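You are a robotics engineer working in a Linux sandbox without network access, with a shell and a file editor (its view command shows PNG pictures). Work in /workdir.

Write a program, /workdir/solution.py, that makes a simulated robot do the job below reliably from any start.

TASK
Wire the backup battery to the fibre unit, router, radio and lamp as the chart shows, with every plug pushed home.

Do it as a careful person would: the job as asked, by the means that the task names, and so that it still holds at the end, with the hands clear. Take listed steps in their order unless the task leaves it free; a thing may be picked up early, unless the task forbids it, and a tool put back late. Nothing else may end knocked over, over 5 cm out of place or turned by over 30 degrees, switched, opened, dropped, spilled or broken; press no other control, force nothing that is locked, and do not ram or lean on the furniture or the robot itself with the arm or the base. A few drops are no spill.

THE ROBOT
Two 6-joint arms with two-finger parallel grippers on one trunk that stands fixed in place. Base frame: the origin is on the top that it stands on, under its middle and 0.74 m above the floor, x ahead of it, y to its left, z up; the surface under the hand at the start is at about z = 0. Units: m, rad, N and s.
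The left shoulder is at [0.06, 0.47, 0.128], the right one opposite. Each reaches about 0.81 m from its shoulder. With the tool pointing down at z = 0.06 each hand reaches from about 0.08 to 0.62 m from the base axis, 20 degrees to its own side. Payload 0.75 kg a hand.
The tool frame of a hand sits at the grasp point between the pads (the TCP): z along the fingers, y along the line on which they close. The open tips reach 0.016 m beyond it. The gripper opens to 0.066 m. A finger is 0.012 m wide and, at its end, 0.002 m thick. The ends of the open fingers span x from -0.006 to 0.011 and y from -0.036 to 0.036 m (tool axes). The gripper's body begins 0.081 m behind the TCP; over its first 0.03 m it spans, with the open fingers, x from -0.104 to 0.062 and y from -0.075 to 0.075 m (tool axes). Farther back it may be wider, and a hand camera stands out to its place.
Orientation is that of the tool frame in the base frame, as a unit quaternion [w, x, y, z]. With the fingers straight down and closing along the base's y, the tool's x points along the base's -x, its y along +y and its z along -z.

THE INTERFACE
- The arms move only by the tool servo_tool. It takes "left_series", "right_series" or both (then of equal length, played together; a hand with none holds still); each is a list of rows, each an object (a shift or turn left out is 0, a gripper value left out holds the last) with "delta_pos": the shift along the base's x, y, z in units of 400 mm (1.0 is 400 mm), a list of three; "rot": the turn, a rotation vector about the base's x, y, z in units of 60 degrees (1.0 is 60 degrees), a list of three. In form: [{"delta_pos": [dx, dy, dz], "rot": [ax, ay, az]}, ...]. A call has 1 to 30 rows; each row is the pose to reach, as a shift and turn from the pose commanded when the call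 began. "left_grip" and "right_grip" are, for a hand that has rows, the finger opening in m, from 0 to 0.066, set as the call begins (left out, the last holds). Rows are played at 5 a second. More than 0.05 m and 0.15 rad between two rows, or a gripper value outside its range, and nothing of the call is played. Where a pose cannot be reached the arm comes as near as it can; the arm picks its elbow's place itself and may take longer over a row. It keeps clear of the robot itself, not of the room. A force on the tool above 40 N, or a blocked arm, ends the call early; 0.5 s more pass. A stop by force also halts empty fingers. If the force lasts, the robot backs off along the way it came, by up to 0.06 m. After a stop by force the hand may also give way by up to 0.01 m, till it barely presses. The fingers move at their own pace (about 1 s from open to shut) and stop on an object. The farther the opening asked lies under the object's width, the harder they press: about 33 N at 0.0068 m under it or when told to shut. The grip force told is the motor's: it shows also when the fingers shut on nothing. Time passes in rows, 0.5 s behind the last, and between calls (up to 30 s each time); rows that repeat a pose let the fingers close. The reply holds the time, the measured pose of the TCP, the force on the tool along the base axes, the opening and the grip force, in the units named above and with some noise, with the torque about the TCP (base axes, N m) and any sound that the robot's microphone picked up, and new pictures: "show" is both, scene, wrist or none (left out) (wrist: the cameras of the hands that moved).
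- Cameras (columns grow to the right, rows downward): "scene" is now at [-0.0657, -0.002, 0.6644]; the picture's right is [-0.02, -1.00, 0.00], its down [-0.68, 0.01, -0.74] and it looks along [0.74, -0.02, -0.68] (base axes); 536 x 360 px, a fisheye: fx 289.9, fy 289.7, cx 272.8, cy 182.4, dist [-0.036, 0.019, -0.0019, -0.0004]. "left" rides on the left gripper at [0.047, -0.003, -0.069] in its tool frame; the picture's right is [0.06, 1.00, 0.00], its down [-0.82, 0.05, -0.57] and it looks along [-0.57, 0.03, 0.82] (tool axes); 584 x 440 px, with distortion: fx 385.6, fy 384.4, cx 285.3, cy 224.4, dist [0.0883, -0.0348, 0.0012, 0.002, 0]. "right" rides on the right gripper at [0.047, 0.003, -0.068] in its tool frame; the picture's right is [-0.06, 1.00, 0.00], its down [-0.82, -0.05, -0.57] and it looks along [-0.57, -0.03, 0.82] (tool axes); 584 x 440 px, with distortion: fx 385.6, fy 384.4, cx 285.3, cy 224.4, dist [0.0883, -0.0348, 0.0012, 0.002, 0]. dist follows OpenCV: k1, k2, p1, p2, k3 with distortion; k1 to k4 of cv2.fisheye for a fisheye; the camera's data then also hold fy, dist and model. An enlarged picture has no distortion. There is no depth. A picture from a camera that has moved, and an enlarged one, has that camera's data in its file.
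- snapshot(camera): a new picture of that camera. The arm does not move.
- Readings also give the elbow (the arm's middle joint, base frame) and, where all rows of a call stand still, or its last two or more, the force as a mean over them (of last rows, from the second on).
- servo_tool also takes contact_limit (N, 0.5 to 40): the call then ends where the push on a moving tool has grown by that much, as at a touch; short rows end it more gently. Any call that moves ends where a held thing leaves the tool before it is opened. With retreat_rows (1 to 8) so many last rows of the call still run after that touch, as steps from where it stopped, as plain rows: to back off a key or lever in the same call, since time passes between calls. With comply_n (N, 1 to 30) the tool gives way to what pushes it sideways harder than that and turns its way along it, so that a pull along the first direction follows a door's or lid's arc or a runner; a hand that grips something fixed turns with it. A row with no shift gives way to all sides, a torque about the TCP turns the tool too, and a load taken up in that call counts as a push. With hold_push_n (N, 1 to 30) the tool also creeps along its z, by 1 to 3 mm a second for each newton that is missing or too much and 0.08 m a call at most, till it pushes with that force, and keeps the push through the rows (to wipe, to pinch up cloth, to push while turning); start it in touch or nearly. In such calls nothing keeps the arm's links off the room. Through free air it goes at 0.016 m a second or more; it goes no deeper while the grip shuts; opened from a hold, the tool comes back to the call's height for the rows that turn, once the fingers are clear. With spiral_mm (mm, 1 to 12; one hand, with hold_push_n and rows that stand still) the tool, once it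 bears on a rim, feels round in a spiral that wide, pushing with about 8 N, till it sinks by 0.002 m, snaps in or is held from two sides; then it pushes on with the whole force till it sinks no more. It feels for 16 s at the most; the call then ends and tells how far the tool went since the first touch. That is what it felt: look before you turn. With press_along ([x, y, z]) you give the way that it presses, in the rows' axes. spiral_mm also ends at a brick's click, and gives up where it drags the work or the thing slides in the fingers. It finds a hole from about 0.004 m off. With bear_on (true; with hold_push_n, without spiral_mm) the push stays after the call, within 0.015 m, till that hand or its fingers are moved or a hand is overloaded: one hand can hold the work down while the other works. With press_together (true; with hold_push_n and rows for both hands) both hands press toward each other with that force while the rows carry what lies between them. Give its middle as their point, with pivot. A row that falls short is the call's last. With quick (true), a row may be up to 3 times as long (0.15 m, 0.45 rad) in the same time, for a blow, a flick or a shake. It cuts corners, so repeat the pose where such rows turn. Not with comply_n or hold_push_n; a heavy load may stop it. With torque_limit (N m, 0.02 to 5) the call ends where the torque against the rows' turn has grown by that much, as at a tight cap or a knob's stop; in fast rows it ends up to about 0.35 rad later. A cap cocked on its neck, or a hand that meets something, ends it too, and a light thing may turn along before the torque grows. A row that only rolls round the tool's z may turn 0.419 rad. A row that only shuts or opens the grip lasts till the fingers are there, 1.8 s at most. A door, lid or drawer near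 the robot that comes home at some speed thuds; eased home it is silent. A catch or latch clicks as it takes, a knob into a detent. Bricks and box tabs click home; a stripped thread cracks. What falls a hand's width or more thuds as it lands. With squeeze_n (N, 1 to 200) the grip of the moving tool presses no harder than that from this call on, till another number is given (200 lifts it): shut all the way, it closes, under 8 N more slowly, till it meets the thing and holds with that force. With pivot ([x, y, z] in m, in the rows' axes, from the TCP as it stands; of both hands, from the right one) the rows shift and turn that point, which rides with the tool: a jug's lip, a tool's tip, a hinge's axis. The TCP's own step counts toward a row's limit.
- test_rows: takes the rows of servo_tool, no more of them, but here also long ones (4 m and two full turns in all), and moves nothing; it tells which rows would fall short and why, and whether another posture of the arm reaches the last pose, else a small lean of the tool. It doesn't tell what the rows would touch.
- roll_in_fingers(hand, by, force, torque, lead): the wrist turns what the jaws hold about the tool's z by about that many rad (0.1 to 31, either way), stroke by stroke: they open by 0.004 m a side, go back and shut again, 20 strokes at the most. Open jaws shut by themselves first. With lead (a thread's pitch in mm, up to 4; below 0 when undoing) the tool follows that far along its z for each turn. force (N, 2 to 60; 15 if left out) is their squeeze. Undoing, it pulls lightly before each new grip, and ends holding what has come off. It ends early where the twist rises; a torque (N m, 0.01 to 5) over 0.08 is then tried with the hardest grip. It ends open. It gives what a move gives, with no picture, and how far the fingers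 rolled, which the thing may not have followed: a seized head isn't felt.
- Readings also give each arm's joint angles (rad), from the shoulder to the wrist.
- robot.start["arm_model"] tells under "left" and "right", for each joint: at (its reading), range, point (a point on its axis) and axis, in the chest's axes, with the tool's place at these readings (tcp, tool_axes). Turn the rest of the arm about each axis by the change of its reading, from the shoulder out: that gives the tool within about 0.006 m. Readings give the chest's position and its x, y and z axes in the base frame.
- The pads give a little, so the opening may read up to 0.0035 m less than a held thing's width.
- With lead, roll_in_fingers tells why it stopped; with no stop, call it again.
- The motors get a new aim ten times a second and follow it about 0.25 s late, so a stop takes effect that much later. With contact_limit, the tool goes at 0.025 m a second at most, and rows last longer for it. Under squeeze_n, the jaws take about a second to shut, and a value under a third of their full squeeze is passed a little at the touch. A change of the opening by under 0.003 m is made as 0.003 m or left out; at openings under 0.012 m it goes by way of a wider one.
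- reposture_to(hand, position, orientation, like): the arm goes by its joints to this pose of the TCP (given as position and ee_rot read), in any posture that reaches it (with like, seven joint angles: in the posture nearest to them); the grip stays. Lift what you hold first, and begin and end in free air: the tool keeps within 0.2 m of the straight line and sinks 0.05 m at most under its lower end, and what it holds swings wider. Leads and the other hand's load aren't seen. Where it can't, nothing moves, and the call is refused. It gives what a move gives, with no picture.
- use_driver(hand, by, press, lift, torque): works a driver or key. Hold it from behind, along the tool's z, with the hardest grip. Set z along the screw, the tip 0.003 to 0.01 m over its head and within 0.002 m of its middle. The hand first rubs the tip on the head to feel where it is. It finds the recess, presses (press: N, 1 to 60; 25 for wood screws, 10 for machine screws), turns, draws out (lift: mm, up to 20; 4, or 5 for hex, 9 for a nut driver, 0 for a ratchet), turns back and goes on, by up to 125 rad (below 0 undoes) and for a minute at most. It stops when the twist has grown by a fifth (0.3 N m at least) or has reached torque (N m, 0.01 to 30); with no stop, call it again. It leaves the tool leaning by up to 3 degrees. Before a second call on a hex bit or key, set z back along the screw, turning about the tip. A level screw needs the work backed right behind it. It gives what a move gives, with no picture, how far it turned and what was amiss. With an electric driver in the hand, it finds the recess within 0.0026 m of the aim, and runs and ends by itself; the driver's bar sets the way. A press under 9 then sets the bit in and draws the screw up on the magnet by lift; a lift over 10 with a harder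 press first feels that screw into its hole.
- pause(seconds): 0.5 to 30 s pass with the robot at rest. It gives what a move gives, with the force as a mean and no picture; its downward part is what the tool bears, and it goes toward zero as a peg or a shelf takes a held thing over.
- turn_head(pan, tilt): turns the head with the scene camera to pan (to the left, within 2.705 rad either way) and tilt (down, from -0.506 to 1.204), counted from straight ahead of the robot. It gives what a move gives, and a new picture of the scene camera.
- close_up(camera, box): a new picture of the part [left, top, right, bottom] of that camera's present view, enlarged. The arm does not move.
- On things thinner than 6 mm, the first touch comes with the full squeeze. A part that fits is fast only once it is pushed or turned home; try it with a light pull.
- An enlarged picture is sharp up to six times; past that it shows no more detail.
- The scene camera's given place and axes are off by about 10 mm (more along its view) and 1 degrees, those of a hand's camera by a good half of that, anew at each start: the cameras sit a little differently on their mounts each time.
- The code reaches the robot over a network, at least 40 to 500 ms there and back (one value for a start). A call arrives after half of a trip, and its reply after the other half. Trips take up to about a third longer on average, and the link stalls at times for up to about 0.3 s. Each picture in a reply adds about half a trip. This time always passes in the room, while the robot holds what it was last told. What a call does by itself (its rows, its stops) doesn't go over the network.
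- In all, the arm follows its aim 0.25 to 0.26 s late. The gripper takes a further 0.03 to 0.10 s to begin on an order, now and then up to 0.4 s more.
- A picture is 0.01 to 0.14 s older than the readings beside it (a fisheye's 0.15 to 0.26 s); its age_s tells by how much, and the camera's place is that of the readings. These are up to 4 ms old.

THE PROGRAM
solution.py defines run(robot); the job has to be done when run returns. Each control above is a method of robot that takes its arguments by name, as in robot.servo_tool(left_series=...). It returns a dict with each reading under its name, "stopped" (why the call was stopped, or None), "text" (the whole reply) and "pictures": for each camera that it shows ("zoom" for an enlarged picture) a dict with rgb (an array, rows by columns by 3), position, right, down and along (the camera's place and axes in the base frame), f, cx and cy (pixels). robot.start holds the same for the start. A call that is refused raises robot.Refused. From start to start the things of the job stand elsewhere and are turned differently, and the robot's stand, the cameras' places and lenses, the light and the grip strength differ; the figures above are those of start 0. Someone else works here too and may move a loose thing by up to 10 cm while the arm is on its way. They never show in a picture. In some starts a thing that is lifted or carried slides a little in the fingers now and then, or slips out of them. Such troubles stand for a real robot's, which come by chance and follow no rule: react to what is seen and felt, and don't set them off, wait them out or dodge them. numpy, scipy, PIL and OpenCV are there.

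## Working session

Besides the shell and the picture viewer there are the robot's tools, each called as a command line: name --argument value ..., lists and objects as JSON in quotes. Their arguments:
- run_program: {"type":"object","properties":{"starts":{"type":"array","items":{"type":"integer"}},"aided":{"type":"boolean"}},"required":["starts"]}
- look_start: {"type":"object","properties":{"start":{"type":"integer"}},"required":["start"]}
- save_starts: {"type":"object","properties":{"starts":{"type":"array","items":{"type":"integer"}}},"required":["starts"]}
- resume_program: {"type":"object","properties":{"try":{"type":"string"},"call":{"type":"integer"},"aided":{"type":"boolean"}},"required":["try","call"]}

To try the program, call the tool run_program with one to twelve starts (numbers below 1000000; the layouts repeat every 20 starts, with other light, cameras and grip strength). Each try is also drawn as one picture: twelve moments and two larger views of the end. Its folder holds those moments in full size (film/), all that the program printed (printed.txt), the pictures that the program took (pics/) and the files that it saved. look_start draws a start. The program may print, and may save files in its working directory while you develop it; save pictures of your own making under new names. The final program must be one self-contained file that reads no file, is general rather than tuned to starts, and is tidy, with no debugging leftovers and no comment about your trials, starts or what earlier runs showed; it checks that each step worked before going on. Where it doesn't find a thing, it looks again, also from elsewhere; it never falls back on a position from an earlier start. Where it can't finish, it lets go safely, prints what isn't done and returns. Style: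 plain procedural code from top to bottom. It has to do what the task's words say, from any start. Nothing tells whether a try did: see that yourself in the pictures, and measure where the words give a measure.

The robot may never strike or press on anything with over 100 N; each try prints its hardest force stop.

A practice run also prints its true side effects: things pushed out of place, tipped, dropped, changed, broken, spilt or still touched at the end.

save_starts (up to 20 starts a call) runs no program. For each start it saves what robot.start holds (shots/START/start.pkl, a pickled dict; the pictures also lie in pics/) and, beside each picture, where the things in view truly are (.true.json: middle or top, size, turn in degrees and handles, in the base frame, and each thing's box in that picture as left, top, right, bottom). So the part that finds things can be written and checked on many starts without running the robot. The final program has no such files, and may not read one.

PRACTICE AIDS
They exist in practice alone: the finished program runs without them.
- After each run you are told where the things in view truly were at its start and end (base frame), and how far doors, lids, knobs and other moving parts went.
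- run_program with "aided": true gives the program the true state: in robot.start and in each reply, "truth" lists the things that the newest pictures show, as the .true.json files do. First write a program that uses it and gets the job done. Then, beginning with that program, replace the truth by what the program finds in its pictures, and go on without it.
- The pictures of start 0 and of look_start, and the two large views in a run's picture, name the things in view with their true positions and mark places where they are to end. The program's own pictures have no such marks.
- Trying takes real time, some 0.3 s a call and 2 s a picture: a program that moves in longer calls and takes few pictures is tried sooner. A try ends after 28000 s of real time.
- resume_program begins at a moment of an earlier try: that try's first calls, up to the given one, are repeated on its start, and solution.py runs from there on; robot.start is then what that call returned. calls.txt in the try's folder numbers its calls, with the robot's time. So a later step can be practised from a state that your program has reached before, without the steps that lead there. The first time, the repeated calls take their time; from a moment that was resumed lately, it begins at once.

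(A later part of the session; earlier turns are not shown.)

```bash
cd /workdir && ls && wc -l src/* dev/*.py && cat dev/b.sh && cat src/p0_head* src/p1_arm*
```

```text
dev
pics
runs
shots
solution.py
src
src_028
src_031
src_032
start0
view
    21 src/p0_head.py
   189 src/p1_arm.py
    74 src/p2_cam.py
   174 src/p3_fit.py
    63 src/p4_room.py
   149 src/p5_table.py
   128 src/p6_board.py
   227 src/p7_pick.py
   220 src/p8_push.py
   159 src/p9_main.py
    11 dev/a1.py
     9 dev/a2.py
    14 dev/a3.py
    17 dev/a4.py
    13 dev/a5.py
    18 dev/a6.py
    15 dev/a7.py
    13 dev/a8.py
    78 dev/ba.py
    30 dev/cam.py
    42 dev/d1.py
    18 dev/d2.py
    18 dev/d3.py
    24 dev/d4.py
    13 dev/dr.py
    17 dev/driver.py
    17 dev/e1.py
    33 dev/e10.py
    17 dev/e11.py
    23 dev/e12.py
     9 dev/e13.py
    16 dev/e2.py
    16 dev/e3.py
    13 dev/e4.py
    12 dev/e5.py
     7 dev/e6.py
    17 dev/e7.py
    20 dev/e8.py
    16 dev/e9.py
    16 dev/fr.py
    42 dev/kin.py
    47 dev/kin2.py
    19 dev/look.py
    28 dev/mkset.py
    23 dev/mont.py
    41 dev/off.py
    21 dev/pc.py
    24 dev/plot.py
    26 dev/pv.py
    10 dev/sf.py
     6 dev/sub.py
     8 dev/sv.py
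    11 dev/t1.py
    21 dev/t10.py
    18 dev/t11.py
    14 dev/t12.py
    13 dev/t13.py
     8 dev/t14.py
    18 dev/t15.py
    15 dev/t16.py
    27 dev/t17.py
    14 dev/t18.py
    14 dev/t19.py
    55 dev/t2.py
    10 dev/t20.py
    15 dev/t21.py
    11 dev/t22.py
    33 dev/t23.py
    12 dev/t24.py
    24 dev/t25.py
    25 dev/t3.py
    19 dev/t4.py
    18 dev/t5.py
    26 dev/t6.py
    19 dev/t7.py
    23 dev/t8.py
    38 dev/t9.py
    38 dev/trace.py
     9 dev/xj.py
    51 dev/xlib.py
    41 dev/xvis.py
  2921 total
#!/bin/bash
cd /workdir; cat src/p*.py "${@/#/dev/}" > solution.py; python3 -c "exec(open('solution.py').read())" && (python3 -m pyflakes solution.py 2>/dev/null | head; true)
"""Wire the backup battery to the four devices as the chart shows."""
from itertools import permutations
from types import SimpleNamespace

import cv2
import numpy as np
from scipy.spatial.transform import Rotation

HANDS = ('left', 'right')
SIDE = {'left': 1, 'right': -1}
X, Y, Z = np.eye(3)


class Setback(Exception):
    """A step did not work; the job takes a new look and tries again."""


class Lost(Setback):
    """A plug is nowhere to be seen; the job goes on with the others and comes back to it."""


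# ---------------------------------------------------------------- the arms

SHOULDER = np.array([0.06, 0.47, 0.128])
UPPER_ARM = np.array([0.05955, 0.0, 0.3])
FOREARM = 0.3
WRIST_TO_TCP = 0.1993
REACH = 0.599
ARM_RADIUS = 0.031
AERIAL_TIP = np.array([-0.046, 0.229, 0.223])
JOINT_RANGE = np.array([[-3.054, -1.815, 0.035, -3.054, -1.832, -3.054],
                        [3.054, 1.221, 3.106, 3.054, 2.199, 3.054]])
TOOL_ON_WRIST = np.array([[0.0, 0, 1], [0, 1, 0], [-1, 0, 0]])
# A joint rests short of its aim by its sag, and by its friction on the side it came from (rad).
SAG = np.array([0.0, -0.019, -0.007, 0.001, 0.0, 0.0])
FRICTION = np.array([0.002, 0.015, 0.007, 0.003, 0.003, 0.002])
STIFFNESS = np.array([70.0, 135.0, 120.0, 58.0, 58.0, 10.0])


def turn(vector):
    return Rotation.from_rotvec(vector).as_matrix()


def turn_vector(matrix):
    return Rotation.from_matrix(matrix).as_rotvec()


def unit(vector):
    return vector / np.linalg.norm(vector)


def heading(degrees):
    return np.array([np.cos(np.radians(degrees)), np.sin(np.radians(degrees)), 0.0])


def wrap(degrees):
    return (degrees + 180) % 360 - 180


def hand_axes(yaw, pitch=0.0, roll=0.0):
    """Fingers down, camera side towards yaw, the wrist leant that way by pitch; roll is about the level x."""
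    return Rotation.from_euler('ZXY', [yaw, roll, pitch], degrees=True).as_matrix() * [1, -1, -1]


def forward(hand, joints):
    """Place and axes of the tool, and its Jacobian."""
    side = SIDE[hand]
    pivots = np.array([[0, 0, -side], Y, Y, [-side, 0, 0], Y, [-side, 0, 0]], float)
    links = [SHOULDER * [1, side, 1], 0 * X, UPPER_ARM, FOREARM * X, 0 * X, 0 * X]
    place, axes, points, lines = np.zeros(3), np.eye(3), [], []
    for pivot, link, angle in zip(pivots, links, joints - [0, 0, np.pi / 2, 0, 0, 0]):
        place = place + axes @ link
        points.append(place)
        lines.append(axes @ pivot)
        axes = axes @ turn(pivot * angle)
    place = place + axes[:, 0] * WRIST_TO_TCP
    return place, axes @ TOOL_ON_WRIST, np.vstack([np.cross(lines, place - points).T, np.transpose(lines)])


def wrist_offset(hand, place, axes):
    return place - axes[:, 2] * WRIST_TO_TCP - SHOULDER * [1, SIDE[hand], 1]


def inverse(hand, place, axes):
    side = SIDE[hand]
    wrist = wrist_offset(hand, place, axes)
    upper, bend = np.linalg.norm(UPPER_ARM), np.arctan2(UPPER_ARM[0], UPPER_ARM[2])
    span = min(np.linalg.norm(wrist), upper + FOREARM - 1e-4)
    bearing = np.arctan2(wrist[1], wrist[0])
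    rise = np.arctan2(wrist[2], np.hypot(wrist[0], wrist[1]))
    shoulder = np.pi / 2 - rise - bend - np.arccos((upper ** 2 + span ** 2 - FOREARM ** 2) / (2 * upper * span))
    elbow = np.pi + bend - np.arccos((upper ** 2 + FOREARM ** 2 - span ** 2) / (2 * upper * FOREARM))
    rest = turn(Y * (np.pi / 2 - shoulder - elbow)) @ turn(-Z * bearing) @ axes @ TOOL_ON_WRIST.T
    return np.array([-side * bearing, shoulder, elbow, -side * np.arctan2(rest[1, 0], -rest[2, 0]),
                     np.arccos(np.clip(rest[0, 0], -1, 1)), -side * np.arctan2(rest[0, 1], rest[0, 2])])


def reachable(hand, place, axes, slack=0.0, joint_slack=0.04):
    if np.linalg.norm(wrist_offset(hand, place, axes)) > REACH - slack:
        return False
    joints = inverse(hand, place, axes)
    return bool(np.all(joints > JOINT_RANGE[0] + joint_slack) and np.all(joints < JOINT_RANGE[1] - joint_slack))


def arm_points(job, hand, place, axes):
    """Points along both sides of the arm, in the board's frame, with the known error of the readings taken out."""
    axes = job.tilt[hand].T @ axes
    joints = inverse(hand, place, axes)
    shoulder, wrist = SHOULDER * [1, SIDE[hand], 1], place - axes[:, 2] * WRIST_TO_TCP
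    elbow = shoulder + turn(-Z * SIDE[hand] * joints[0]) @ turn(Y * joints[1]) @ UPPER_ARM
    middle = np.r_[np.linspace(shoulder, elbow, 10), np.linspace(elbow, wrist, 30), np.linspace(wrist, place, 6)[1:3]]
    aside = np.outer(np.r_[np.full(10, 0.028), np.linspace(0.028, 0.006, 32)], unit(np.cross(Z, wrist - shoulder)))
    return (np.r_[middle + aside, middle, middle - aside] - job.board.place) @ job.board.axes


def lean_to_reach(job, hand, place, axes):
    """The axes, leant towards the shoulder as far as it takes to reach the place, with the forearm over the aerial."""
    for _ in range(120):
        wrist = wrist_offset(hand, place, axes)
        over_aerial = np.linalg.norm(arm_points(job, hand, place, axes) - AERIAL_TIP, axis=1).min()
        if np.linalg.norm(wrist) <= REACH and over_aerial > ARM_RADIUS + 0.0005:
            break
        axes = turn(0.005 * unit(np.cross(axes[:, 2], wrist))) @ axes
    return axes


def joints_now(job, hand):
    """The joint readings, which are coarse, refined by the reading of the tool's place."""
    joints = np.delete(job.reading[hand + '_joint angles'], 2)
    place, _, jacobian = forward(hand, joints)
    return joints + np.linalg.pinv(jacobian[:3]) @ (job.reading[hand + '_position'] - place)


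def tool_pose(job, hand):
    return forward(hand, joints_now(job, hand))[:2]


def opening(job, hand):
    return job.reading[hand + '_opening']


def take_command(job, hand, place, axes):
    """Go to a pose by the joints, after which the commanded pose is known exactly."""
    x, y, z, w = Rotation.from_matrix(axes).as_quat()
    joints = inverse(hand, place, axes)
    job.reading = job.robot.reposture_to(hand=hand, position=place.tolist(), orientation=[w, x, y, z],
                                         like=np.insert(joints, 2, 0.0).tolist())
    job.aim[hand] = joints


def play(job, hand, aims, grip=None):
    """Command these joint angles one after the other, in rows short enough for the servo."""
    path = [job.aim[hand]]
    for aim in np.clip(aims, JOINT_RANGE[0] + 0.005, JOINT_RANGE[1] - 0.005):
        (place, axes, _), (last_place, last_axes, _) = forward(hand, aim), forward(hand, path[-1])
        length = max(np.linalg.norm(place - last_place) / 0.04, np.linalg.norm(turn_vector(axes @ last_axes.T)) / 0.13)
        path += list(np.linspace(path[-1], aim, int(length) + 2)[1:])
    for first in range(1, len(path), 22):
        start, start_axes, _ = forward(hand, job.aim[hand])
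        rows = []
        for aim in path[first:first + 22]:
            place, axes, _ = forward(hand, aim)
            rows.append({'delta_pos': ((place - start) / 0.4).tolist(),
                         'rot': (turn_vector(axes @ start_axes.T) / (np.pi / 3)).tolist()})
        order = {hand + '_series': rows}
        if grip is not None and first == 1:
            order[hand + '_grip'] = float(grip)
        job.reading = job.robot.servo_tool(**order)
        job.aim[hand] = aim
        trace_servo(job, hand)
        if job.reading['stopped']:
            job.aim[hand] = joints_now(job, hand)
            raise Setback('the %s arm stopped: %s' % (hand, job.reading['stopped']))


def joint_path(job, hand, poses, pace):
    """Joint angles along straight lines from where the tool is through the poses."""
    path = [joints_now(job, hand)]
    for place, axes in poses:
        begin, end = path[-1], inverse(hand, place, lean_to_reach(job, hand, place, axes))
        start = forward(hand, begin)[0]
        count = int(max(np.linalg.norm(place - start) / pace, np.abs(end - begin)[3:].max() / 0.12)) + 1
        for share in np.arange(1, count + 1) / count:
            blend = begin + share * (end - begin)
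            between = start + share * (place - start)
            joints = inverse(hand, between, lean_to_reach(job, hand, between, forward(hand, blend)[1]))
            path.append(joints if np.abs(joints - blend).max() < 1.0 else blend)


def move(job, hand, *poses, pace=0.03, grip=None):
    """Take the tool through the poses, making up for sag and friction; gives how far each joint fell short."""
    path, aims = joint_path(job, hand, poses, pace), []
    for joints, step in zip(path[1:], np.diff(path, axis=0)):
        job.way[hand] = np.where(np.abs(step) > 0.001, np.sign(step), job.way[hand])
        aims.append(joints + SAG + FRICTION * job.way[hand] + job.trim[hand])
    play(job, hand, aims + aims[-1:] * 2, grip)
    return path[-1] - joints_now(job, hand)


def nudge(job, hand, place, axes, pace=0.012, gain=0.6):
    """A short move in free air, from whose shortfall the next one learns."""
    short = move(job, hand, (place, axes), pace=pace)
    job.trim[hand] = np.clip(job.trim[hand] + gain * short, -0.03, 0.03)


def set_grip(job, hand, width):
    play(job, hand, [job.aim[hand]] * 5, width)
```

```bash
cd /workdir && cat src/p2_cam* src/p3_fit*
```

```text
# ---------------------------------------------------------------- the hand cameras

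def camera_of(job, hand, picture):
    """A picture with its lens, and its place corrected by what the fingertips showed."""
    tool, mount = tool_pose(job, hand), job.mount[hand]
    return SimpleNamespace(
        rgb=np.ascontiguousarray(picture['rgb']), smooth=cv2.GaussianBlur(picture['rgb'].astype(np.float32), (0, 0), 1.0),
        tool=tool, place=placed(mount.place + mount.error, *tool), axes=tool[1] @ mount.axes,
        focal=np.array([picture['f'], picture.get('fy', picture['f'])]),
        centre=np.array([picture['cx'], picture['cy']]), bend=picture.get('dist'))


def project(view, points):
    local = (np.asarray(points) - view.place) @ view.axes
    flat = local[..., :2] / np.maximum(local[..., 2:], 1e-3)
    if view.bend is not None:
        k1, k2, p1, p2, k3 = view.bend
        x, y = flat[..., 0], flat[..., 1]
        square = np.minimum(x * x + y * y, 1.5)
        gain = 1 + square * (k1 + square * (k2 + square * k3))
        flat = np.stack([x * gain + 2 * p1 * x * y + p2 * (square + 2 * x * x),
                         y * gain + 2 * p2 * x * y + p1 * (square + 2 * y * y)], -1)
    return flat * view.focal + view.centre


def sample(image, pixels):
    pixels = np.asarray(pixels, np.float32)
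    return cv2.remap(image, pixels[..., 0], pixels[..., 1], cv2.INTER_LINEAR, borderMode=cv2.BORDER_REPLICATE)


def snapshot(job, hand):
    return camera_of(job, hand, job.robot.snapshot(camera=hand)['pictures'][hand])


def close_up(job, hand, points):
    """An enlarged picture that holds these points, or None where they are out of view."""
    whole = SimpleNamespace(**vars(job.lens[hand]))
    place, axes = tool_pose(job, hand)
    whole.place, whole.axes = place + axes @ (job.mount[hand].place + job.mount[hand].error), axes @ job.mount[hand].axes
    size = np.array(whole.rgb.shape[1::-1], float)
    pixels = project(whole, points)
    middle = (pixels.min(0) + pixels.max(0)) / 2
    if np.any(middle < 0) or np.any(middle > size):
        return None
    half = size / 2 * np.clip((np.ptp(pixels, axis=0) / size).max(), 0.18, 0.9)
    middle = np.clip(middle, half, size - half)
    box = np.clip(np.r_[middle - half, middle + half], 0, np.r_[size, size])
    return camera_of(job, hand, job.robot.close_up(camera=hand, box=box.tolist())['pictures']['zoom'])


def aim_camera(job, hand, place, target, yaw=0.0):
    """The tool pose that puts the camera at a place, looking at a target."""
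    mount = job.mount[hand]
    axes = hand_axes(yaw, -35)
    along, wanted = axes @ mount.axes[:, 2], unit(np.subtract(target, place))
    axes = turn(unit(np.cross(along, wanted)) * np.arccos(along @ wanted)) @ axes
    return place - axes @ mount.place, axes


def new_job(robot):
    job = SimpleNamespace(robot=robot, reading=robot.start, aim={}, way={}, trim={}, tilt={}, mount={}, lens={},
                          busy=None, holding=None, glimpsed=None, setbacks=0, changes=0, sockets={},
                          board=SimpleNamespace(place=0.33 * X, axes=np.eye(3)))
    for hand in HANDS:
        picture = robot.start['pictures'][hand]
        place, axes = tool_pose(job, hand)
        left, _, right = np.linalg.svd(np.c_[picture['right'], picture['down'], picture['along']])
        job.mount[hand] = SimpleNamespace(place=axes.T @ (picture['position'] - place), axes=axes.T @ left @ right,
                                          error=np.zeros(3))
        job.lens[hand] = camera_of(job, hand, picture)
        job.way[hand], job.trim[hand], job.tilt[hand] = np.zeros(6), np.zeros(6), np.eye(3)
    return job


# ---------------------------------------------------------------- fitting shapes to edges
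# A shape is a list of convex parts (corners, mix). The mix weighs red, green and blue so that the
# part is brighter than what lies around it; ANY_MIX stands for an edge of any colour.

ANY_MIX = (0.0, 0.0, 0.0)
HOLE_MIX = (-0.33, -0.33, -0.33)


def placed(corners, place, axes):
    return place + np.asarray(corners) @ axes.T


def box(xs, ys, zs):
    return np.array([[x, y, z] for x in xs for y in ys for z in zs], float)


def hull_of(view, corners):
    """The corners on the outline of a convex part, their pixels, and the outward normal of each side."""
    pixels = project(view, corners)
    ring = cv2.convexHull(pixels.astype(np.float32), returnPoints=False)[:, 0]
    sides = np.roll(pixels[ring], -1, axis=0) - pixels[ring]
    lengths = np.maximum(np.linalg.norm(sides, axis=1), 1e-9)
    return corners[ring], pixels[ring], sides[:, ::-1] * [1, -1] / lengths[:, None], lengths


def outline(view, parts, place, axes, spacing, covers):
    """Points on the outlines of the parts that nothing covers, with their outward normals and mixes."""
    hulls = [hull_of(view, placed(corners, place, axes)) for corners, _ in parts]
    covers, found = [hull_of(view, corners) for corners in covers], []
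    for hull, (_, mix) in zip(hulls, parts):
        ring, _, normals, lengths = hull
        marks = np.r_[0, np.cumsum(lengths)]
        along = np.arange(spacing / 2, min(marks[-1], 4000), spacing)
        side = np.searchsorted(marks, along) - 1
        share = ((along - marks[side]) / lengths[side])[:, None]
        points = ring[side] * (1 - share) + np.roll(ring, -1, axis=0)[side] * share
        pixels = project(view, points)
        shown = np.all((pixels > 3) & (pixels < np.array(view.rgb.shape[1::-1]) - 4), axis=1)
        for _, rim, outward, _ in covers + [other for other in hulls if other is not hull and mix is not HOLE_MIX]:
            shown &= ((pixels[:, None] - rim) * outward).sum(2).max(1) > 2.5
        found.append(np.c_[points, normals[side], np.tile(mix, (len(side), 1))][shown])
    return np.split(np.concatenate(found), [3, 5], axis=1)


def edge_strength(drop, mixes):
    return np.where(mixes.any(-1), (drop * mixes).sum(-1), 0.6 * np.linalg.norm(drop, axis=-1))


def slide_shape(view, parts, place, axes, reach, contrast, depths=(0.0,), covers=()):
    """Try the shape at all shifts across the line of sight; gives the share of edges met at the best, and its place."""
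    sight = unit(place - view.place)
    best = (0.0, place)
    for depth in depths:
        moved = place + depth * sight
        scale = view.focal[0] / ((moved - view.place) @ view.axes[:, 2])
        stride = max(1.5, reach * scale / 22)
        points, normals, mixes = outline(view, parts, moved, axes, max(0.0018 * scale, 3.0), covers)
        if len(points) < 8:
            continue
        pixels, normals = project(view, points), normals * (1 + stride)
        steps = np.arange(-reach * scale, reach * scale + stride, stride)
        shifts = np.stack(np.meshgrid(steps, steps), -1).reshape(-1, 1, 2)
        drop = sample(view.smooth, shifts + pixels - normals) - sample(view.smooth, shifts + pixels + normals)
        scores = np.clip(edge_strength(drop, mixes) / contrast, -0.3, 1).mean(1)
        if scores.max() > best[0]:
            best = (scores.max(), moved + view.axes[:, :2] @ shifts[scores.argmax(), 0] / scale)
    return best


def find_edges(view, pixels, normals, mixes, reach):
    """How far along each normal the strongest edge lies, and how strong it is."""
    steps = np.arange(-reach - 1.5, reach + 1.6, 0.5)
    profile = sample(view.smooth, pixels[:, None] + steps[:, None] * normals[:, None])
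    drop = edge_strength(profile[:, :-4] - profile[:, 4:], mixes[:, None])
    peak = (drop * (1 - 0.4 * (steps[2:-2] / reach) ** 2))[:, 1:-1].argmax(1) + 1
    before, at, after = (drop[np.arange(len(drop)), peak + k] for k in (-1, 0, 1))
    fine = np.clip(0.25 * (after - before) / np.maximum(2 * at - before - after, 1e-3), -0.5, 0.5)
    return steps[peak + 2] + fine, at


def fit_shape(view, parts, place, axes, spread, contrast, covers=(), reaches=(10, 7, 4, 3, 2, 2)):
    """Lay the outlines on the picture's edges; spread is how far place and turn may be off, in the shape's axes."""
    change, share = np.zeros(6), 0.0
    spread = np.array(spread, float)
    moved, turned = place, axes
    for reach in reaches:
        points, normals, mixes = outline(view, parts, moved, turned, 3.0, covers)
        if len(points) < 20:
            return SimpleNamespace(place=place, axes=axes, share=0.0)
        pixels = project(view, points)
        gaps, strength = find_edges(view, pixels, normals, mixes, reach)
        motions = list(axes.T) + [np.cross(axis, points - moved) for axis in axes.T]
        slopes = np.transpose([((project(view, points + 1e-5 * motion) - pixels) * normals).sum(1) / 1e-5
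                               for motion in motions])
        trust = np.clip(strength / contrast - 0.3, 0, 1)
        step = np.zeros(6)
        for width in (2.0, 1.0, 0.6, 0.5):
            weights = trust * np.maximum(0, 1 - ((gaps - slopes @ step) / (0.6 + width * reach)) ** 2) ** 2
            step = np.linalg.solve(slopes.T * weights @ slopes + np.diag(spread ** -2),
                                   slopes.T @ (weights * gaps) - change / spread ** 2)
        change += step
        moved, turned = place + axes @ change[:3], axes @ turn(change[3:])
        share = np.mean((trust > 0.1) * np.maximum(0, 1 - ((gaps - slopes @ step) / 2.5) ** 2))
    return SimpleNamespace(place=moved, axes=turned, share=share)


# ---------------------------------------------------------------- the shapes of fingers, plugs and sockets

FINGER = np.r_[box((-0.001, 0.009), (0.0, 0.0013), [0.016]), box((-0.0147, 0.0167), (0.0036, 0.0193), [-0.024])]
FINGER_MIX = (-1.0, 0.0, 1.0)
METAL_MIX = (-0.6, 0.0, 1.0)
MIX = {'blue': (-0.5, 0.0, 1.0), 'yellow': (0.5, 0.5, -0.6), 'orange': (1.0, 0.0, -0.6), 'white': (0.0, 0.0, 1.0)}
BODY = 0.028
# Widths and heights of the body, the metal tip, the socket's plate and its hole; then the tip's length.
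KINDS = {'round': SimpleNamespace(body=(0.01244, 0.01244), tip=(0.0055, 0.0055), plate=(0.014, 0.014),
                                  hole=(0.00625, 0.0061), length=0.0093),
         'flat': SimpleNamespace(body=(0.017, 0.010), tip=(0.012, 0.0045), plate=(0.022, 0.014),
                                 hole=(0.01305, 0.0054), length=0.009),
         'small': SimpleNamespace(body=(0.017, 0.010), tip=(0.0083, 0.0026), plate=(0.022, 0.014),
                                  hole=(0.00945, 0.0034), length=0.0065)}


def fingers(width):
    return [(FINGER + Y * width / 2) * [1, side, 1] for side in (1, -1)]


def section(x, size, radius, steps=4):
    """Points round a cross-section with rounded corners, square to the x axis."""
    angles = np.linspace(0, np.pi / 2, steps + 1)
    corner = np.c_[np.full(steps + 1, x), np.array(size) / 2 - radius + radius * np.c_[np.cos(angles), np.sin(angles)]]
    return np.concatenate([corner * [1, y, z] for y in (1, -1) for z in (1, -1)])


def plug_body(kind):
    """The body's corners; the plug's x points out of its tip, from the body's middle."""
    size, rounding, rings = np.array(KINDS[kind].body), 0.001 if kind == 'round' else 0.0018, []
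    for angle in np.linspace(0, np.pi / 2, 4):
        inset = rounding * (1 - np.cos(angle))
        radius = (size[0] / 2 if kind == 'round' else rounding) - inset
        rings.append(section(rounding * (1 - np.sin(angle)) - BODY / 2, size - 2 * inset, radius))
    rear = np.concatenate(rings)
    return np.r_[rear, section(BODY / 2, size, size[0] / 2) if kind == 'round' else rear * [-1, 1, 1]]


def plug_tip(kind):
    size, end = np.array(KINDS[kind].tip), BODY / 2 + KINDS[kind].length
    nose = size / 2 if kind == 'round' else size * [1, 0.5] - [0.0012, 0]
    return np.concatenate([section(x, across, across[0] / 2 if kind == 'round' else 0.0)
                           for x, across in ((BODY / 2, size), (end - 0.002, size), (end, nose))])


def plug_collar(margin=0.0):
    return np.concatenate([section(-BODY / 2 - behind, (2 * radius, 2 * radius), radius)
                           for behind, radius in ((0.0, 0.0036 + margin), (0.011, 0.00275 + 2 * margin))])


def socket_parts(kind):
    """The hole and the plate round it; the socket's x points into it."""
    sizes = KINDS[kind]
    return [(section(-0.0004, sizes.hole, sizes.hole[1] / 2 if kind == 'round' else 0.0, 8), HOLE_MIX),
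            (section(0, sizes.plate, 0.0), ANY_MIX)]


def calibrate_camera(job, hand, view):
    """Find the open fingertips against the table, and from them where the camera sits on the hand."""
    place, axes = view.tool
    parts = [(corners, FINGER_MIX) for corners in fingers(opening(job, hand))]
    _, guess = slide_shape(view, parts, place, axes, 0.016, 30, np.arange(-0.026, 0.027, 0.002))
    fit = fit_shape(view, parts, guess, axes, [0.003] * 3 + [0.004] * 3, 12)
    if fit.share > 0.7:
        job.mount[hand].error = job.mount[hand].error - axes.T @ (fit.place - place)
    return fit.share > 0.7
```

```bash
cd /workdir && cat src/p4_room* src/p5_table* src/p6_board*
```

```text
# ---------------------------------------------------------------- keeping clear of the things on the board

# Boxes in the board's frame (its origin lies under the middle of the battery's face): x from, y from, x to, y to, top.
OBSTACLES = np.array([[-0.13, -0.106, 0.0, 0.106, 0.108],      # battery
                      [-0.074, -0.062, -0.056, 0.062, 0.149],  # its handle
                      [-0.06, 0.13, 0.0, 0.27, 0.106],         # radio
                      [-0.047, 0.236, -0.043, 0.252, 0.15],    # its aerial
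                      [-0.047, 0.229, -0.043, 0.24, 0.19],
                      [-0.046, 0.229, -0.046, 0.229, 0.223],
                      [-0.09, 0.305, -0.005, 0.387, 0.153],    # lamp
                      [-0.09, -0.39, 0.0, 0.39, 0.070],        # router, fibre unit and the lamp's foot
                      [-0.095, -0.275, -0.075, -0.15, 0.162],  # the router's aerials
                      *([-0.3, -0.202, -0.09 - 0.36 * top, 0.21, top]  # the chart, which leans back
                        for top in np.linspace(0.16, 0.41, 14))])
HAND = np.concatenate([box((-0.015, 0.017), (-0.035, 0.035), [-0.025]),
                       box((-0.022, 0.03), (-0.05, 0.0, 0.05), [-0.06]),
                       box((-0.03, 0.005, 0.04), np.linspace(-0.075, 0.075, 9), (-0.081, -0.11)),
                       box((-0.04, -0.055, -0.07, -0.085), (-0.022, 0.0, 0.022), [-0.099]),
                       box([-0.104], (-0.022, 0.0, 0.022), (-0.11, -0.13)),
                       box([0.065], (-0.022, 0.022), (-0.065, -0.1))])


def clearance(job, hand, place, axes):
    """How far hand and arm keep off the table and the things on the board, beyond the room that errors need."""
    arm = arm_points(job, hand, place, axes)
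    points = np.r_[(placed(HAND, place, job.tilt[hand].T @ axes) - job.board.place) @ job.board.axes, arm]
    room = np.r_[0.002 + 0.06 * np.linalg.norm(HAND, axis=1), np.full(len(arm), ARM_RADIUS)]
    beyond = np.maximum(points[:, None] - OBSTACLES[:, 2:], 0)
    beyond[..., :2] = np.maximum(beyond[..., :2], OBSTACLES[:, :2] - points[:, None, :2])
    return np.min(np.minimum(np.linalg.norm(beyond, axis=2).min(1), points[:, 2]) - room)


def feasible(job, hand, place, axes, slack=0.0):
    """Whether the hand can take this pose, with so much reach and half as much room to spare."""
    return reachable(hand, place, axes, slack, 0.06 + 5 * slack) and clearance(job, hand, place, axes) > slack / 2


def travel(job, hand, place, axes, grip=None, heights=(0.10, 0.14, 0.18, 0.22), pace=0.035):
    """Go up, across and down to a pose, no higher than it takes to keep clear; the other arm makes way first."""
    if job.busy not in (None, hand):
        park(job, job.busy)
    job.busy = hand
    start, start_axes = tool_pose(job, hand)
    for height in heights:
        poses = [(np.r_[start[:2], max(start[2], height)], start_axes), (np.r_[place[:2], max(place[2], height)], axes),
                 (place, axes)]
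        path = [forward(hand, joints)[:2] for joints in joint_path(job, hand, poses[:2], 0.02)]
        if all(clearance(job, hand, *pose) > 0 for pose in path if pose[0][2] > height - 0.005):
            break
    move(job, hand, *poses, pace=pace, grip=grip)


def park_pose(hand):
    return np.array([0.42, 0.46 * SIDE[hand], 0.22]), hand_axes(100 * SIDE[hand])


def park(job, hand):
    job.busy = hand
    travel(job, hand, *park_pose(hand), heights=(0.14, 0.18, 0.22))
    take_command(job, hand, *park_pose(hand))
    job.trim[hand], job.busy = np.zeros(6), None


# ---------------------------------------------------------------- finding the leads on the table

COLOURS = tuple(MIX)
BOARD_EDGE = 0.014
TABLE_EDGES = (0.32, 0.58)
# The ways a plug may lie: level, on its edge, rolled or pitched.
TILTS = (0 * X, np.pi / 2 * X, 0.55 * X, -0.55 * X, 0.35 * Y, -0.35 * Y)
# Where to look for a plug, counted from where it should be: all over the table, then in between.
SEARCH_STEPS = [0.075 * step for step in sorted(range(-14, 15), key=lambda step: (step % 2, abs(step)))]


def colour_of(rgb):
    """The number of the lead colour that each pixel is nearest to."""
    red, green, blue = np.moveaxis(np.asarray(rgb, float), -1, 0)
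    return np.select([blue > 1.35 * red, blue > 0.68 * red, green - blue > 0.7 * (red - blue)],
                     [COLOURS.index(name) for name in ('blue', 'white', 'yellow')], COLOURS.index('orange'))


def table_map(job, hand, view, middle, half, height=0.004):
    """The table round a point as seen from above, 1 mm a cell: the cells, which are seen, and the lead colour in each."""
    xs, ys = (middle[k] + np.arange(-half[k], half[k], 0.001) for k in (0, 1))
    cells = np.stack(np.meshgrid(xs, ys, [height], indexing='ij'), -1)[:, :, 0]
    pixels = project(view, cells)
    free = np.ones(view.rgb.shape[:2], np.uint8)
    for corners in fingers(opening(job, hand)):
        longer = np.r_[corners, corners[4:] + (corners[4:] - corners[:4]) * 0.3]
        cv2.fillConvexPoly(free, np.clip(hull_of(view, placed(longer, *view.tool))[1], -9000, 9000).astype(np.int32), 0)
    for socket in [socket for socket in job.sockets.values() if socket.filled]:
        corners = placed(box((-0.045, 0.0), *[(-0.013, 0.013)] * 2), socket.place, socket.axes)
        cv2.fillConvexPoly(free, np.clip(hull_of(view, corners)[1], -9000, 9000).astype(np.int32), 0)
    free = cv2.erode(free, np.ones((7, 7)), borderValue=0)
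    ahead, across, _ = np.moveaxis((cells - job.board.place) @ job.board.axes, -1, 0)
    seen = (sample(free, pixels) > 0) & (ahead > BOARD_EDGE) & (ahead < TABLE_EDGES[0]) & (np.abs(across) < TABLE_EDGES[1])
    rgb = sample(view.rgb, pixels)
    if seen.any():
        rgb[~seen] = np.median(rgb[seen], axis=0)
    wood = cv2.medianBlur(rgb, 51).astype(float) + 1
    colours = colour_of(rgb)
    stands_out = np.where(colours == COLOURS.index('blue'), rgb[..., 2] > 1.3 * wood[..., 2],
                          (rgb / wood)[..., :2].mean(-1) > 1.27)
    return SimpleNamespace(cells=cells, seen=seen, colours=np.where(seen & stands_out, colours, -1))


def plug_guesses(table, colour):
    """Where the map holds something of this colour with the outline of a plug, the likeliest first."""
    own = (table.colours == COLOURS.index(colour)).astype(np.float32)
    own_or_hidden = np.maximum(own, 0.5 * ((table.colours >= 0) | ~table.seen)).astype(np.float32)
    x, y = np.mgrid[-30:31, -30:31]
    scores, angles = [], np.arange(0, 360, 10)
    for angle in angles:
        along, across = x * heading(angle)[0] + y * heading(angle)[1], abs(y * heading(angle)[0] - x * heading(angle)[1])
        body, collar = (abs(along) < 13) & (across < 5.5), (abs(along + 22) < 6) & (across < 2.5)
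        flanks, ahead = (abs(along) < 18) & (abs(across - 12.5) < 2), (abs(along - 22) < 5) & (across < 7)
        scores.append(cv2.filter2D(own_or_hidden, -1, body / body.sum(), borderType=cv2.BORDER_CONSTANT)
                      + cv2.filter2D(own, -1, 0.3 * (body / body.sum() + collar / collar.sum() - ahead / ahead.sum())
                                     - flanks / flanks.sum(), borderType=cv2.BORDER_CONSTANT))
    best, guesses = np.max(scores, 0), []
    while best.max() > 1.1 and len(guesses) < 6:
        row, column = np.unravel_index(best.argmax(), best.shape)
        guesses.append(SimpleNamespace(place=table.cells[row, column] * [1, 1, 0] + 0.006 * Z, score=best.max(),
                                       axes=turn(Z * np.radians(angles[np.argmax(scores, 0)[row, column]]))))
        cv2.circle(best, (int(column), int(row)), 30, 0, -1)
    return guesses


def fit_plug(view, colour, kind, place, axes, spread, covers, reaches=(12, 8, 5, 3, 2)):
    fit = SimpleNamespace(place=place, axes=axes)
    for mix, contrast, stage in ((MIX[colour], 20, reaches), (ANY_MIX, 12, (3, 2, 2))):
        fit = fit_shape(view, [(plug_body(kind), mix)], fit.place, fit.axes, spread, contrast,
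                        [*covers, placed(plug_collar(0.0005), fit.place, fit.axes)], stage)
    return SimpleNamespace(colour=colour, kind=kind, **vars(fit))


def has_colour(view, plug):
    top = placed(box(np.linspace(-0.012, 0.012, 9), (-0.003, 0, 0.003), [0.002]), plug.place, plug.axes)
    return COLOURS[colour_of(np.median(sample(view.smooth, project(view, top)[None])[0], axis=0))] == plug.colour


def match_plug(view, colour, kind, place, axes, reach, covers):
    """Fit a whole plug near a pose; its score counts body, collar and tip, and favours one that lies level."""
    parts = [(plug_body(kind), MIX[colour]), (plug_collar(), MIX[colour]), (plug_tip(kind), METAL_MIX)]
    span = np.linalg.norm(place - view.place)
    spread = [0.05 * span] * 3 + [0.03 if kind == 'round' else 0.1, 0.06, 0.1]
    _, place = slide_shape(view, parts, place, axes, reach, 40, np.linspace(-0.09, 0.09, 7) * span, covers)
    fit = fit_shape(view, parts, place, axes, spread, 20, covers, (12, 8, 5))
    plug = fit_plug(view, colour, kind, fit.place, fit.axes, spread, covers, (3, 2))
    covers = [*covers, placed(plug_body(kind), plug.place, plug.axes)]
    collar, metal = (slide_shape(view, [part], plug.place, plug.axes, 0.0005, 25, covers=covers)[0] for part in parts[1:])
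    plug.score = plug.share + 0.4 * metal + 0.3 * collar - 0.2 * min(abs(plug.axes[2, 1]), 0.4) - 0.2 * abs(plug.axes[2, 0])
    return plug


def recognise_plug(job, hand, guess, colour, kinds, reach=0.006, turns=TILTS):
    """Enlarge a guess; gives the plug there, with how far its kind leads over the others, or None."""
    view = close_up(job, hand, guess.place + box(*[(-0.024 - reach, 0.024 + reach)] * 2, [0.0]))
    if view is None:
        return None
    covers = [placed(corners, *view.tool) for corners in fingers(opening(job, hand))]
    fits = []
    for vector in turns:
        axes = turn(Z * np.radians(bearing_of(guess.axes))) @ turn(vector)
        fits += [match_plug(view, colour, kind, guess.place, axes, reach, covers)
                 for kind in kinds if kind != 'round' or not vector[0]]
        if max(fit.score for fit in fits) > 1.42:
            break
    plug = max(fits, key=lambda fit: fit.score)
    plug.lead = plug.score - max([fit.score for fit in fits if fit.kind != plug.kind], default=0.0)
    trace('recognise', colour, plug.kind, plug.score, plug.share, 'lead', plug.lead, plug.place, 'bearing', bearing_of(plug.axes), 'tilt', np.degrees(np.arcsin(plug.axes[2, :2])), len(fits))
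    return plug if plug.share > 0.5 and plug.score > 0.85 and abs(plug.place[2]) < 0.035 and has_colour(view, plug) else None


def look_down(job, across):
    """Look at the table from above, at this distance to the left; gives the hand that looks and the table's map."""
    hand = 'left' if across > (-0.03 if job.busy == 'left' else 0.03) else 'right'
    ahead, stand = job.board.place[0] + 0.16, SIDE[hand] * max(0.11, abs(across))
    for height in (0.32, 0.30, 0.28):
        pose = aim_camera(job, hand, np.array([ahead, stand, height]), (ahead - 0.005, across, 0), 50 * stand)
        if reachable(hand, *pose):
            break
    travel(job, hand, *pose, grip=0.066)
    return hand, table_map(job, hand, snapshot(job, hand), (ahead + 0.005, across), (0.16, 0.18))


def find_plug(job, socket, within):
    """Look over the table for a socket's loose plug, from where it is thought to lie outwards."""
    glimpsed, job.glimpsed = job.glimpsed, None
    if glimpsed and (glimpsed.colour, glimpsed.kind) == (socket.colour, socket.kind):
        return glimpsed
    mate = job.sockets[socket.mate]
    looks = [socket.lies + step for step in SEARCH_STEPS
             if abs(step) < within and abs(socket.lies + step - job.board.place[1]) < 0.58]
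    for count, across in enumerate(looks):
        hand, table = look_down(job, across)
        guesses = [guess for guess in plug_guesses(table, socket.colour) if abs(guess.place[1] - socket.lies) < within]
        trace('look', hand, across, [np.r_[guess.place[:2], guess.score] for guess in guesses])
        for guess in sorted(guesses, key=lambda guess: (guess.score < 1.4, abs(guess.place[1] - socket.lies)))[:3]:
            plug = recognise_plug(job, hand, guess, socket.colour, sorted({socket.kind, mate.kind}), turns=TILTS + (np.pi * Z,))
            if plug and plug.lead > 0.15:
                if plug.kind == socket.kind:
                    return plug
            elif guess.score > 1.3 and np.abs(guess.place[1] - np.array(looks[:count + 1])).min() > 0.05:
                looks.insert(count + 1, guess.place[1])
            elif plug and (mate.filled or abs(plug.place[1] - socket.lies) < abs(plug.place[1] - mate.lies)):
                # Its tip does not tell which end this is, but the other end is elsewhere.
                plug.kind = socket.kind
                return plug
    raise Lost('no loose %s plug is in sight' % socket.colour)


# ---------------------------------------------------------------- the board and its sockets

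# Each socket's kind and its distance to the left of the battery's middle.
SOCKETS = {'9 V': ('round', -0.075), '12 V': ('round', -0.025), 'USB A': ('flat', 0.025), 'USB B': ('flat', 0.075),
           'router': ('round', -0.202), 'fibre unit': ('round', -0.346), 'radio': ('small', 0.198), 'lamp': ('round', 0.346)}
PORTS = tuple(SOCKETS)[:4]
SOCKET_HEIGHT = 0.042
INWARDS = np.diag([-1.0, -1.0, 1.0])


def match_ports(view, face):
    """How well and where a row of dark holes in light plates lies on the upright plane at this distance."""
    ys, zs = np.arange(-0.30, 0.26, 0.001), np.arange(0.01, 0.075, 0.001)
    cells = np.stack(np.meshgrid([face], ys, zs, indexing='ij'), -1)[0]
    light = sample(view.smooth.min(2), project(view, cells))
    scores = []
    for kind, across in (SOCKETS[port] for port in PORTS):
        wide = round((KINDS[kind].plate[0] + KINDS[kind].hole[0]) * 250)
        rim = np.min([np.roll(light, step, (0, 1)) for step in ((wide, 0), (-wide, 0), (0, 5), (0, -5))], axis=0)
        spot = cv2.dilate(np.clip((rim - light) / (rim + 20), 0, 1), np.ones((3, 3)))
        scores.append(np.roll(spot, -round(across * 1000), 0))
    total = np.sort(scores, axis=0)[:3].mean(0)
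    return total.max(), cells[np.unravel_index(total.argmax(), total.shape)]


def find_board(job):
    """Find the battery's ports; the devices stand in a row with them."""
    for hand, stand, towards in (('left', 0.13, 0.0), ('right', -0.13, -0.03), ('left', 0.17, 0.07), ('right', -0.17, -0.1)):
        travel(job, hand, *aim_camera(job, hand, np.array([0.47, stand, 0.21]), (0.30, towards, 0.04), 15 * SIDE[hand]),
               grip=0.066)
        view = snapshot(job, hand)
        score, place = max((match_ports(view, face) for face in np.arange(0.23, 0.385, 0.005)), key=lambda match: match[0])
        parts = [(corners - Y * SOCKETS[port][1], mix) for port in PORTS for corners, mix in socket_parts(SOCKETS[port][0])]
        covers = [placed(corners, *view.tool) for corners in fingers(opening(job, hand))]
        fit = fit_shape(view, parts, place, INWARDS, [0.01] * 3 + [0.05] * 3, 15, covers, (4, 3, 2, 2))
        trace('board', score, place, fit.share, fit.place)
        if score > 0.25 and fit.share > 0.7:
            job.board = SimpleNamespace(place=fit.place * [1, 1, 0], axes=np.eye(3))
            return
    raise Setback('the battery is not in sight')


def tool_for(place, axes, held):
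    """The tool pose that puts what it holds, given in the tool's frame, at this pose."""
    tool_axes = axes @ held.axes.T
    return place - tool_axes @ held.place, tool_axes


def plug_before(socket, gap):
    """The pose of a plug whose tip is this far in front of the socket."""
    return socket.place - socket.axes[:, 0] * (gap + KINDS[socket.kind].length + BODY / 2), socket.axes


def find_hole(view, socket, reach):
    """How clearly and where, near a socket's place, a dark hole lies in a light plate."""
    size = np.array(KINDS[socket.kind].hole)
    steps = np.arange(-reach, reach, 0.0004)
    shifts = np.stack(np.meshgrid([0.0], steps, steps), -1).reshape(-1, 1, 3)
    hole, plate = (sample(view.smooth.min(2), project(view, placed(shifts + section(0, ring, ring[1] / 2), socket.place, socket.axes)))
                   for ring in (0.55 * size, size + 0.0045))
    light = np.percentile(plate, 20, axis=1)
    scores = (light - hole.max(1)) / (light + 20)
    return scores.max(), placed(shifts[scores > scores.max() - 0.05].mean(0)[0], socket.place, socket.axes)


def fit_socket(view, socket, reach, covers):
    """Find a socket whose hole is in full view."""
    score, place = find_hole(view, socket, reach)
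    parts = socket_parts(socket.kind)
    _, place = slide_shape(view, parts, place, socket.axes, 0.0015, 40, np.linspace(-reach, reach, 13), covers)
    fit = fit_shape(view, parts, place, socket.axes, [reach / 3] * 3 + [0.06] * 3, 10, covers, (6, 4, 3, 2, 2))
    trace(' hole', score)
    fit.share *= score > 0.4
    return fit


def look_at_socket(job, socket, reach):
    """Stand the empty hand in front of a socket, as it will hold the plug; gives the hand and the socket's fit."""
    hand = 'left' if socket.place[1] > 0.03 else 'right'
    axes = hand_axes(10 * SIDE[hand], 12)
    place = socket.place + [0.06, 0, 0.03]
    travel(job, hand, place, axes, grip=0.045, heights=(0.07, 0.1, 0.14, 0.18))
    view = close_up(job, hand, placed(box((-0.03, 0), *[(-0.016 - reach, 0.016 + reach)] * 2), socket.place, socket.axes))
    if view is None:
        raise Setback('the socket of the %s is out of view' % socket.name)
    return hand, fit_socket(view, socket, reach, [placed(corners, *view.tool) for corners in fingers(opening(job, hand))])


def find_sockets(job):
    """Look at each socket from near by, and lay the board's frame along them."""
    job.sockets, seen_axes = {}, {}
    for name in ('radio', 'lamp', 'USB B', 'USB A', '12 V', '9 V', 'router', 'fibre unit'):
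        kind, across = SOCKETS[name]
        socket = SimpleNamespace(name=name, kind=kind, axes=job.board.axes @ INWARDS, across=across, filled=False,
                                 place=placed([0, across, SOCKET_HEIGHT], job.board.place, job.board.axes))
        for reach in (0.016, 0.024):
            hand, fit = look_at_socket(job, socket, reach)
            trace('socket', name, fit.share, fit.place, np.degrees(turn_vector(fit.axes @ INWARDS)))
            if fit.share > 0.6:
                break
        else:
            raise Setback('the socket of the %s is not in sight' % name)
        socket.place = fit.place
        job.sockets[name] = socket
        seen_axes.setdefault(hand, []).append(fit.axes)
        offsets = np.array([known.across for known in job.sockets.values()])
        places = np.array([known.place for known in job.sockets.values()])
        spread = offsets - offsets.mean()
        job.board.axes = turn(-Z * (spread @ places[:, 0]) / (spread @ spread + 0.005))
        job.board.place = (places.mean(0) - job.board.axes[:, 1] * offsets.mean()) * [1, 1, 0]
        # The sockets are level, so the slant at which a hand sees them is the error of its readings.
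        for hand, seen in seen_axes.items():
            job.tilt[hand] = turn(np.median([turn_vector(axes @ INWARDS @ job.board.axes.T) for axes in seen], axis=0))


def calibrate_cameras(job):
    for hand in HANDS:
        for across in (0.40, 0.30, 0.22, 0.35):
            travel(job, hand, *aim_camera(job, hand, np.array([0.48, across * SIDE[hand], 0.28]),
                                          (0.46, across * SIDE[hand], 0), 20 * SIDE[hand]), grip=0.04, heights=(0.2,))
            set_grip(job, hand, 0.04)
            view = close_up(job, hand, placed(box((-0.015, 0.02), (-0.042, 0.042), [0.016]), *tool_pose(job, hand)))
            if calibrate_camera(job, hand, view):
                break
        else:
            raise Setback('the %s fingertips are not in sight' % hand)
```

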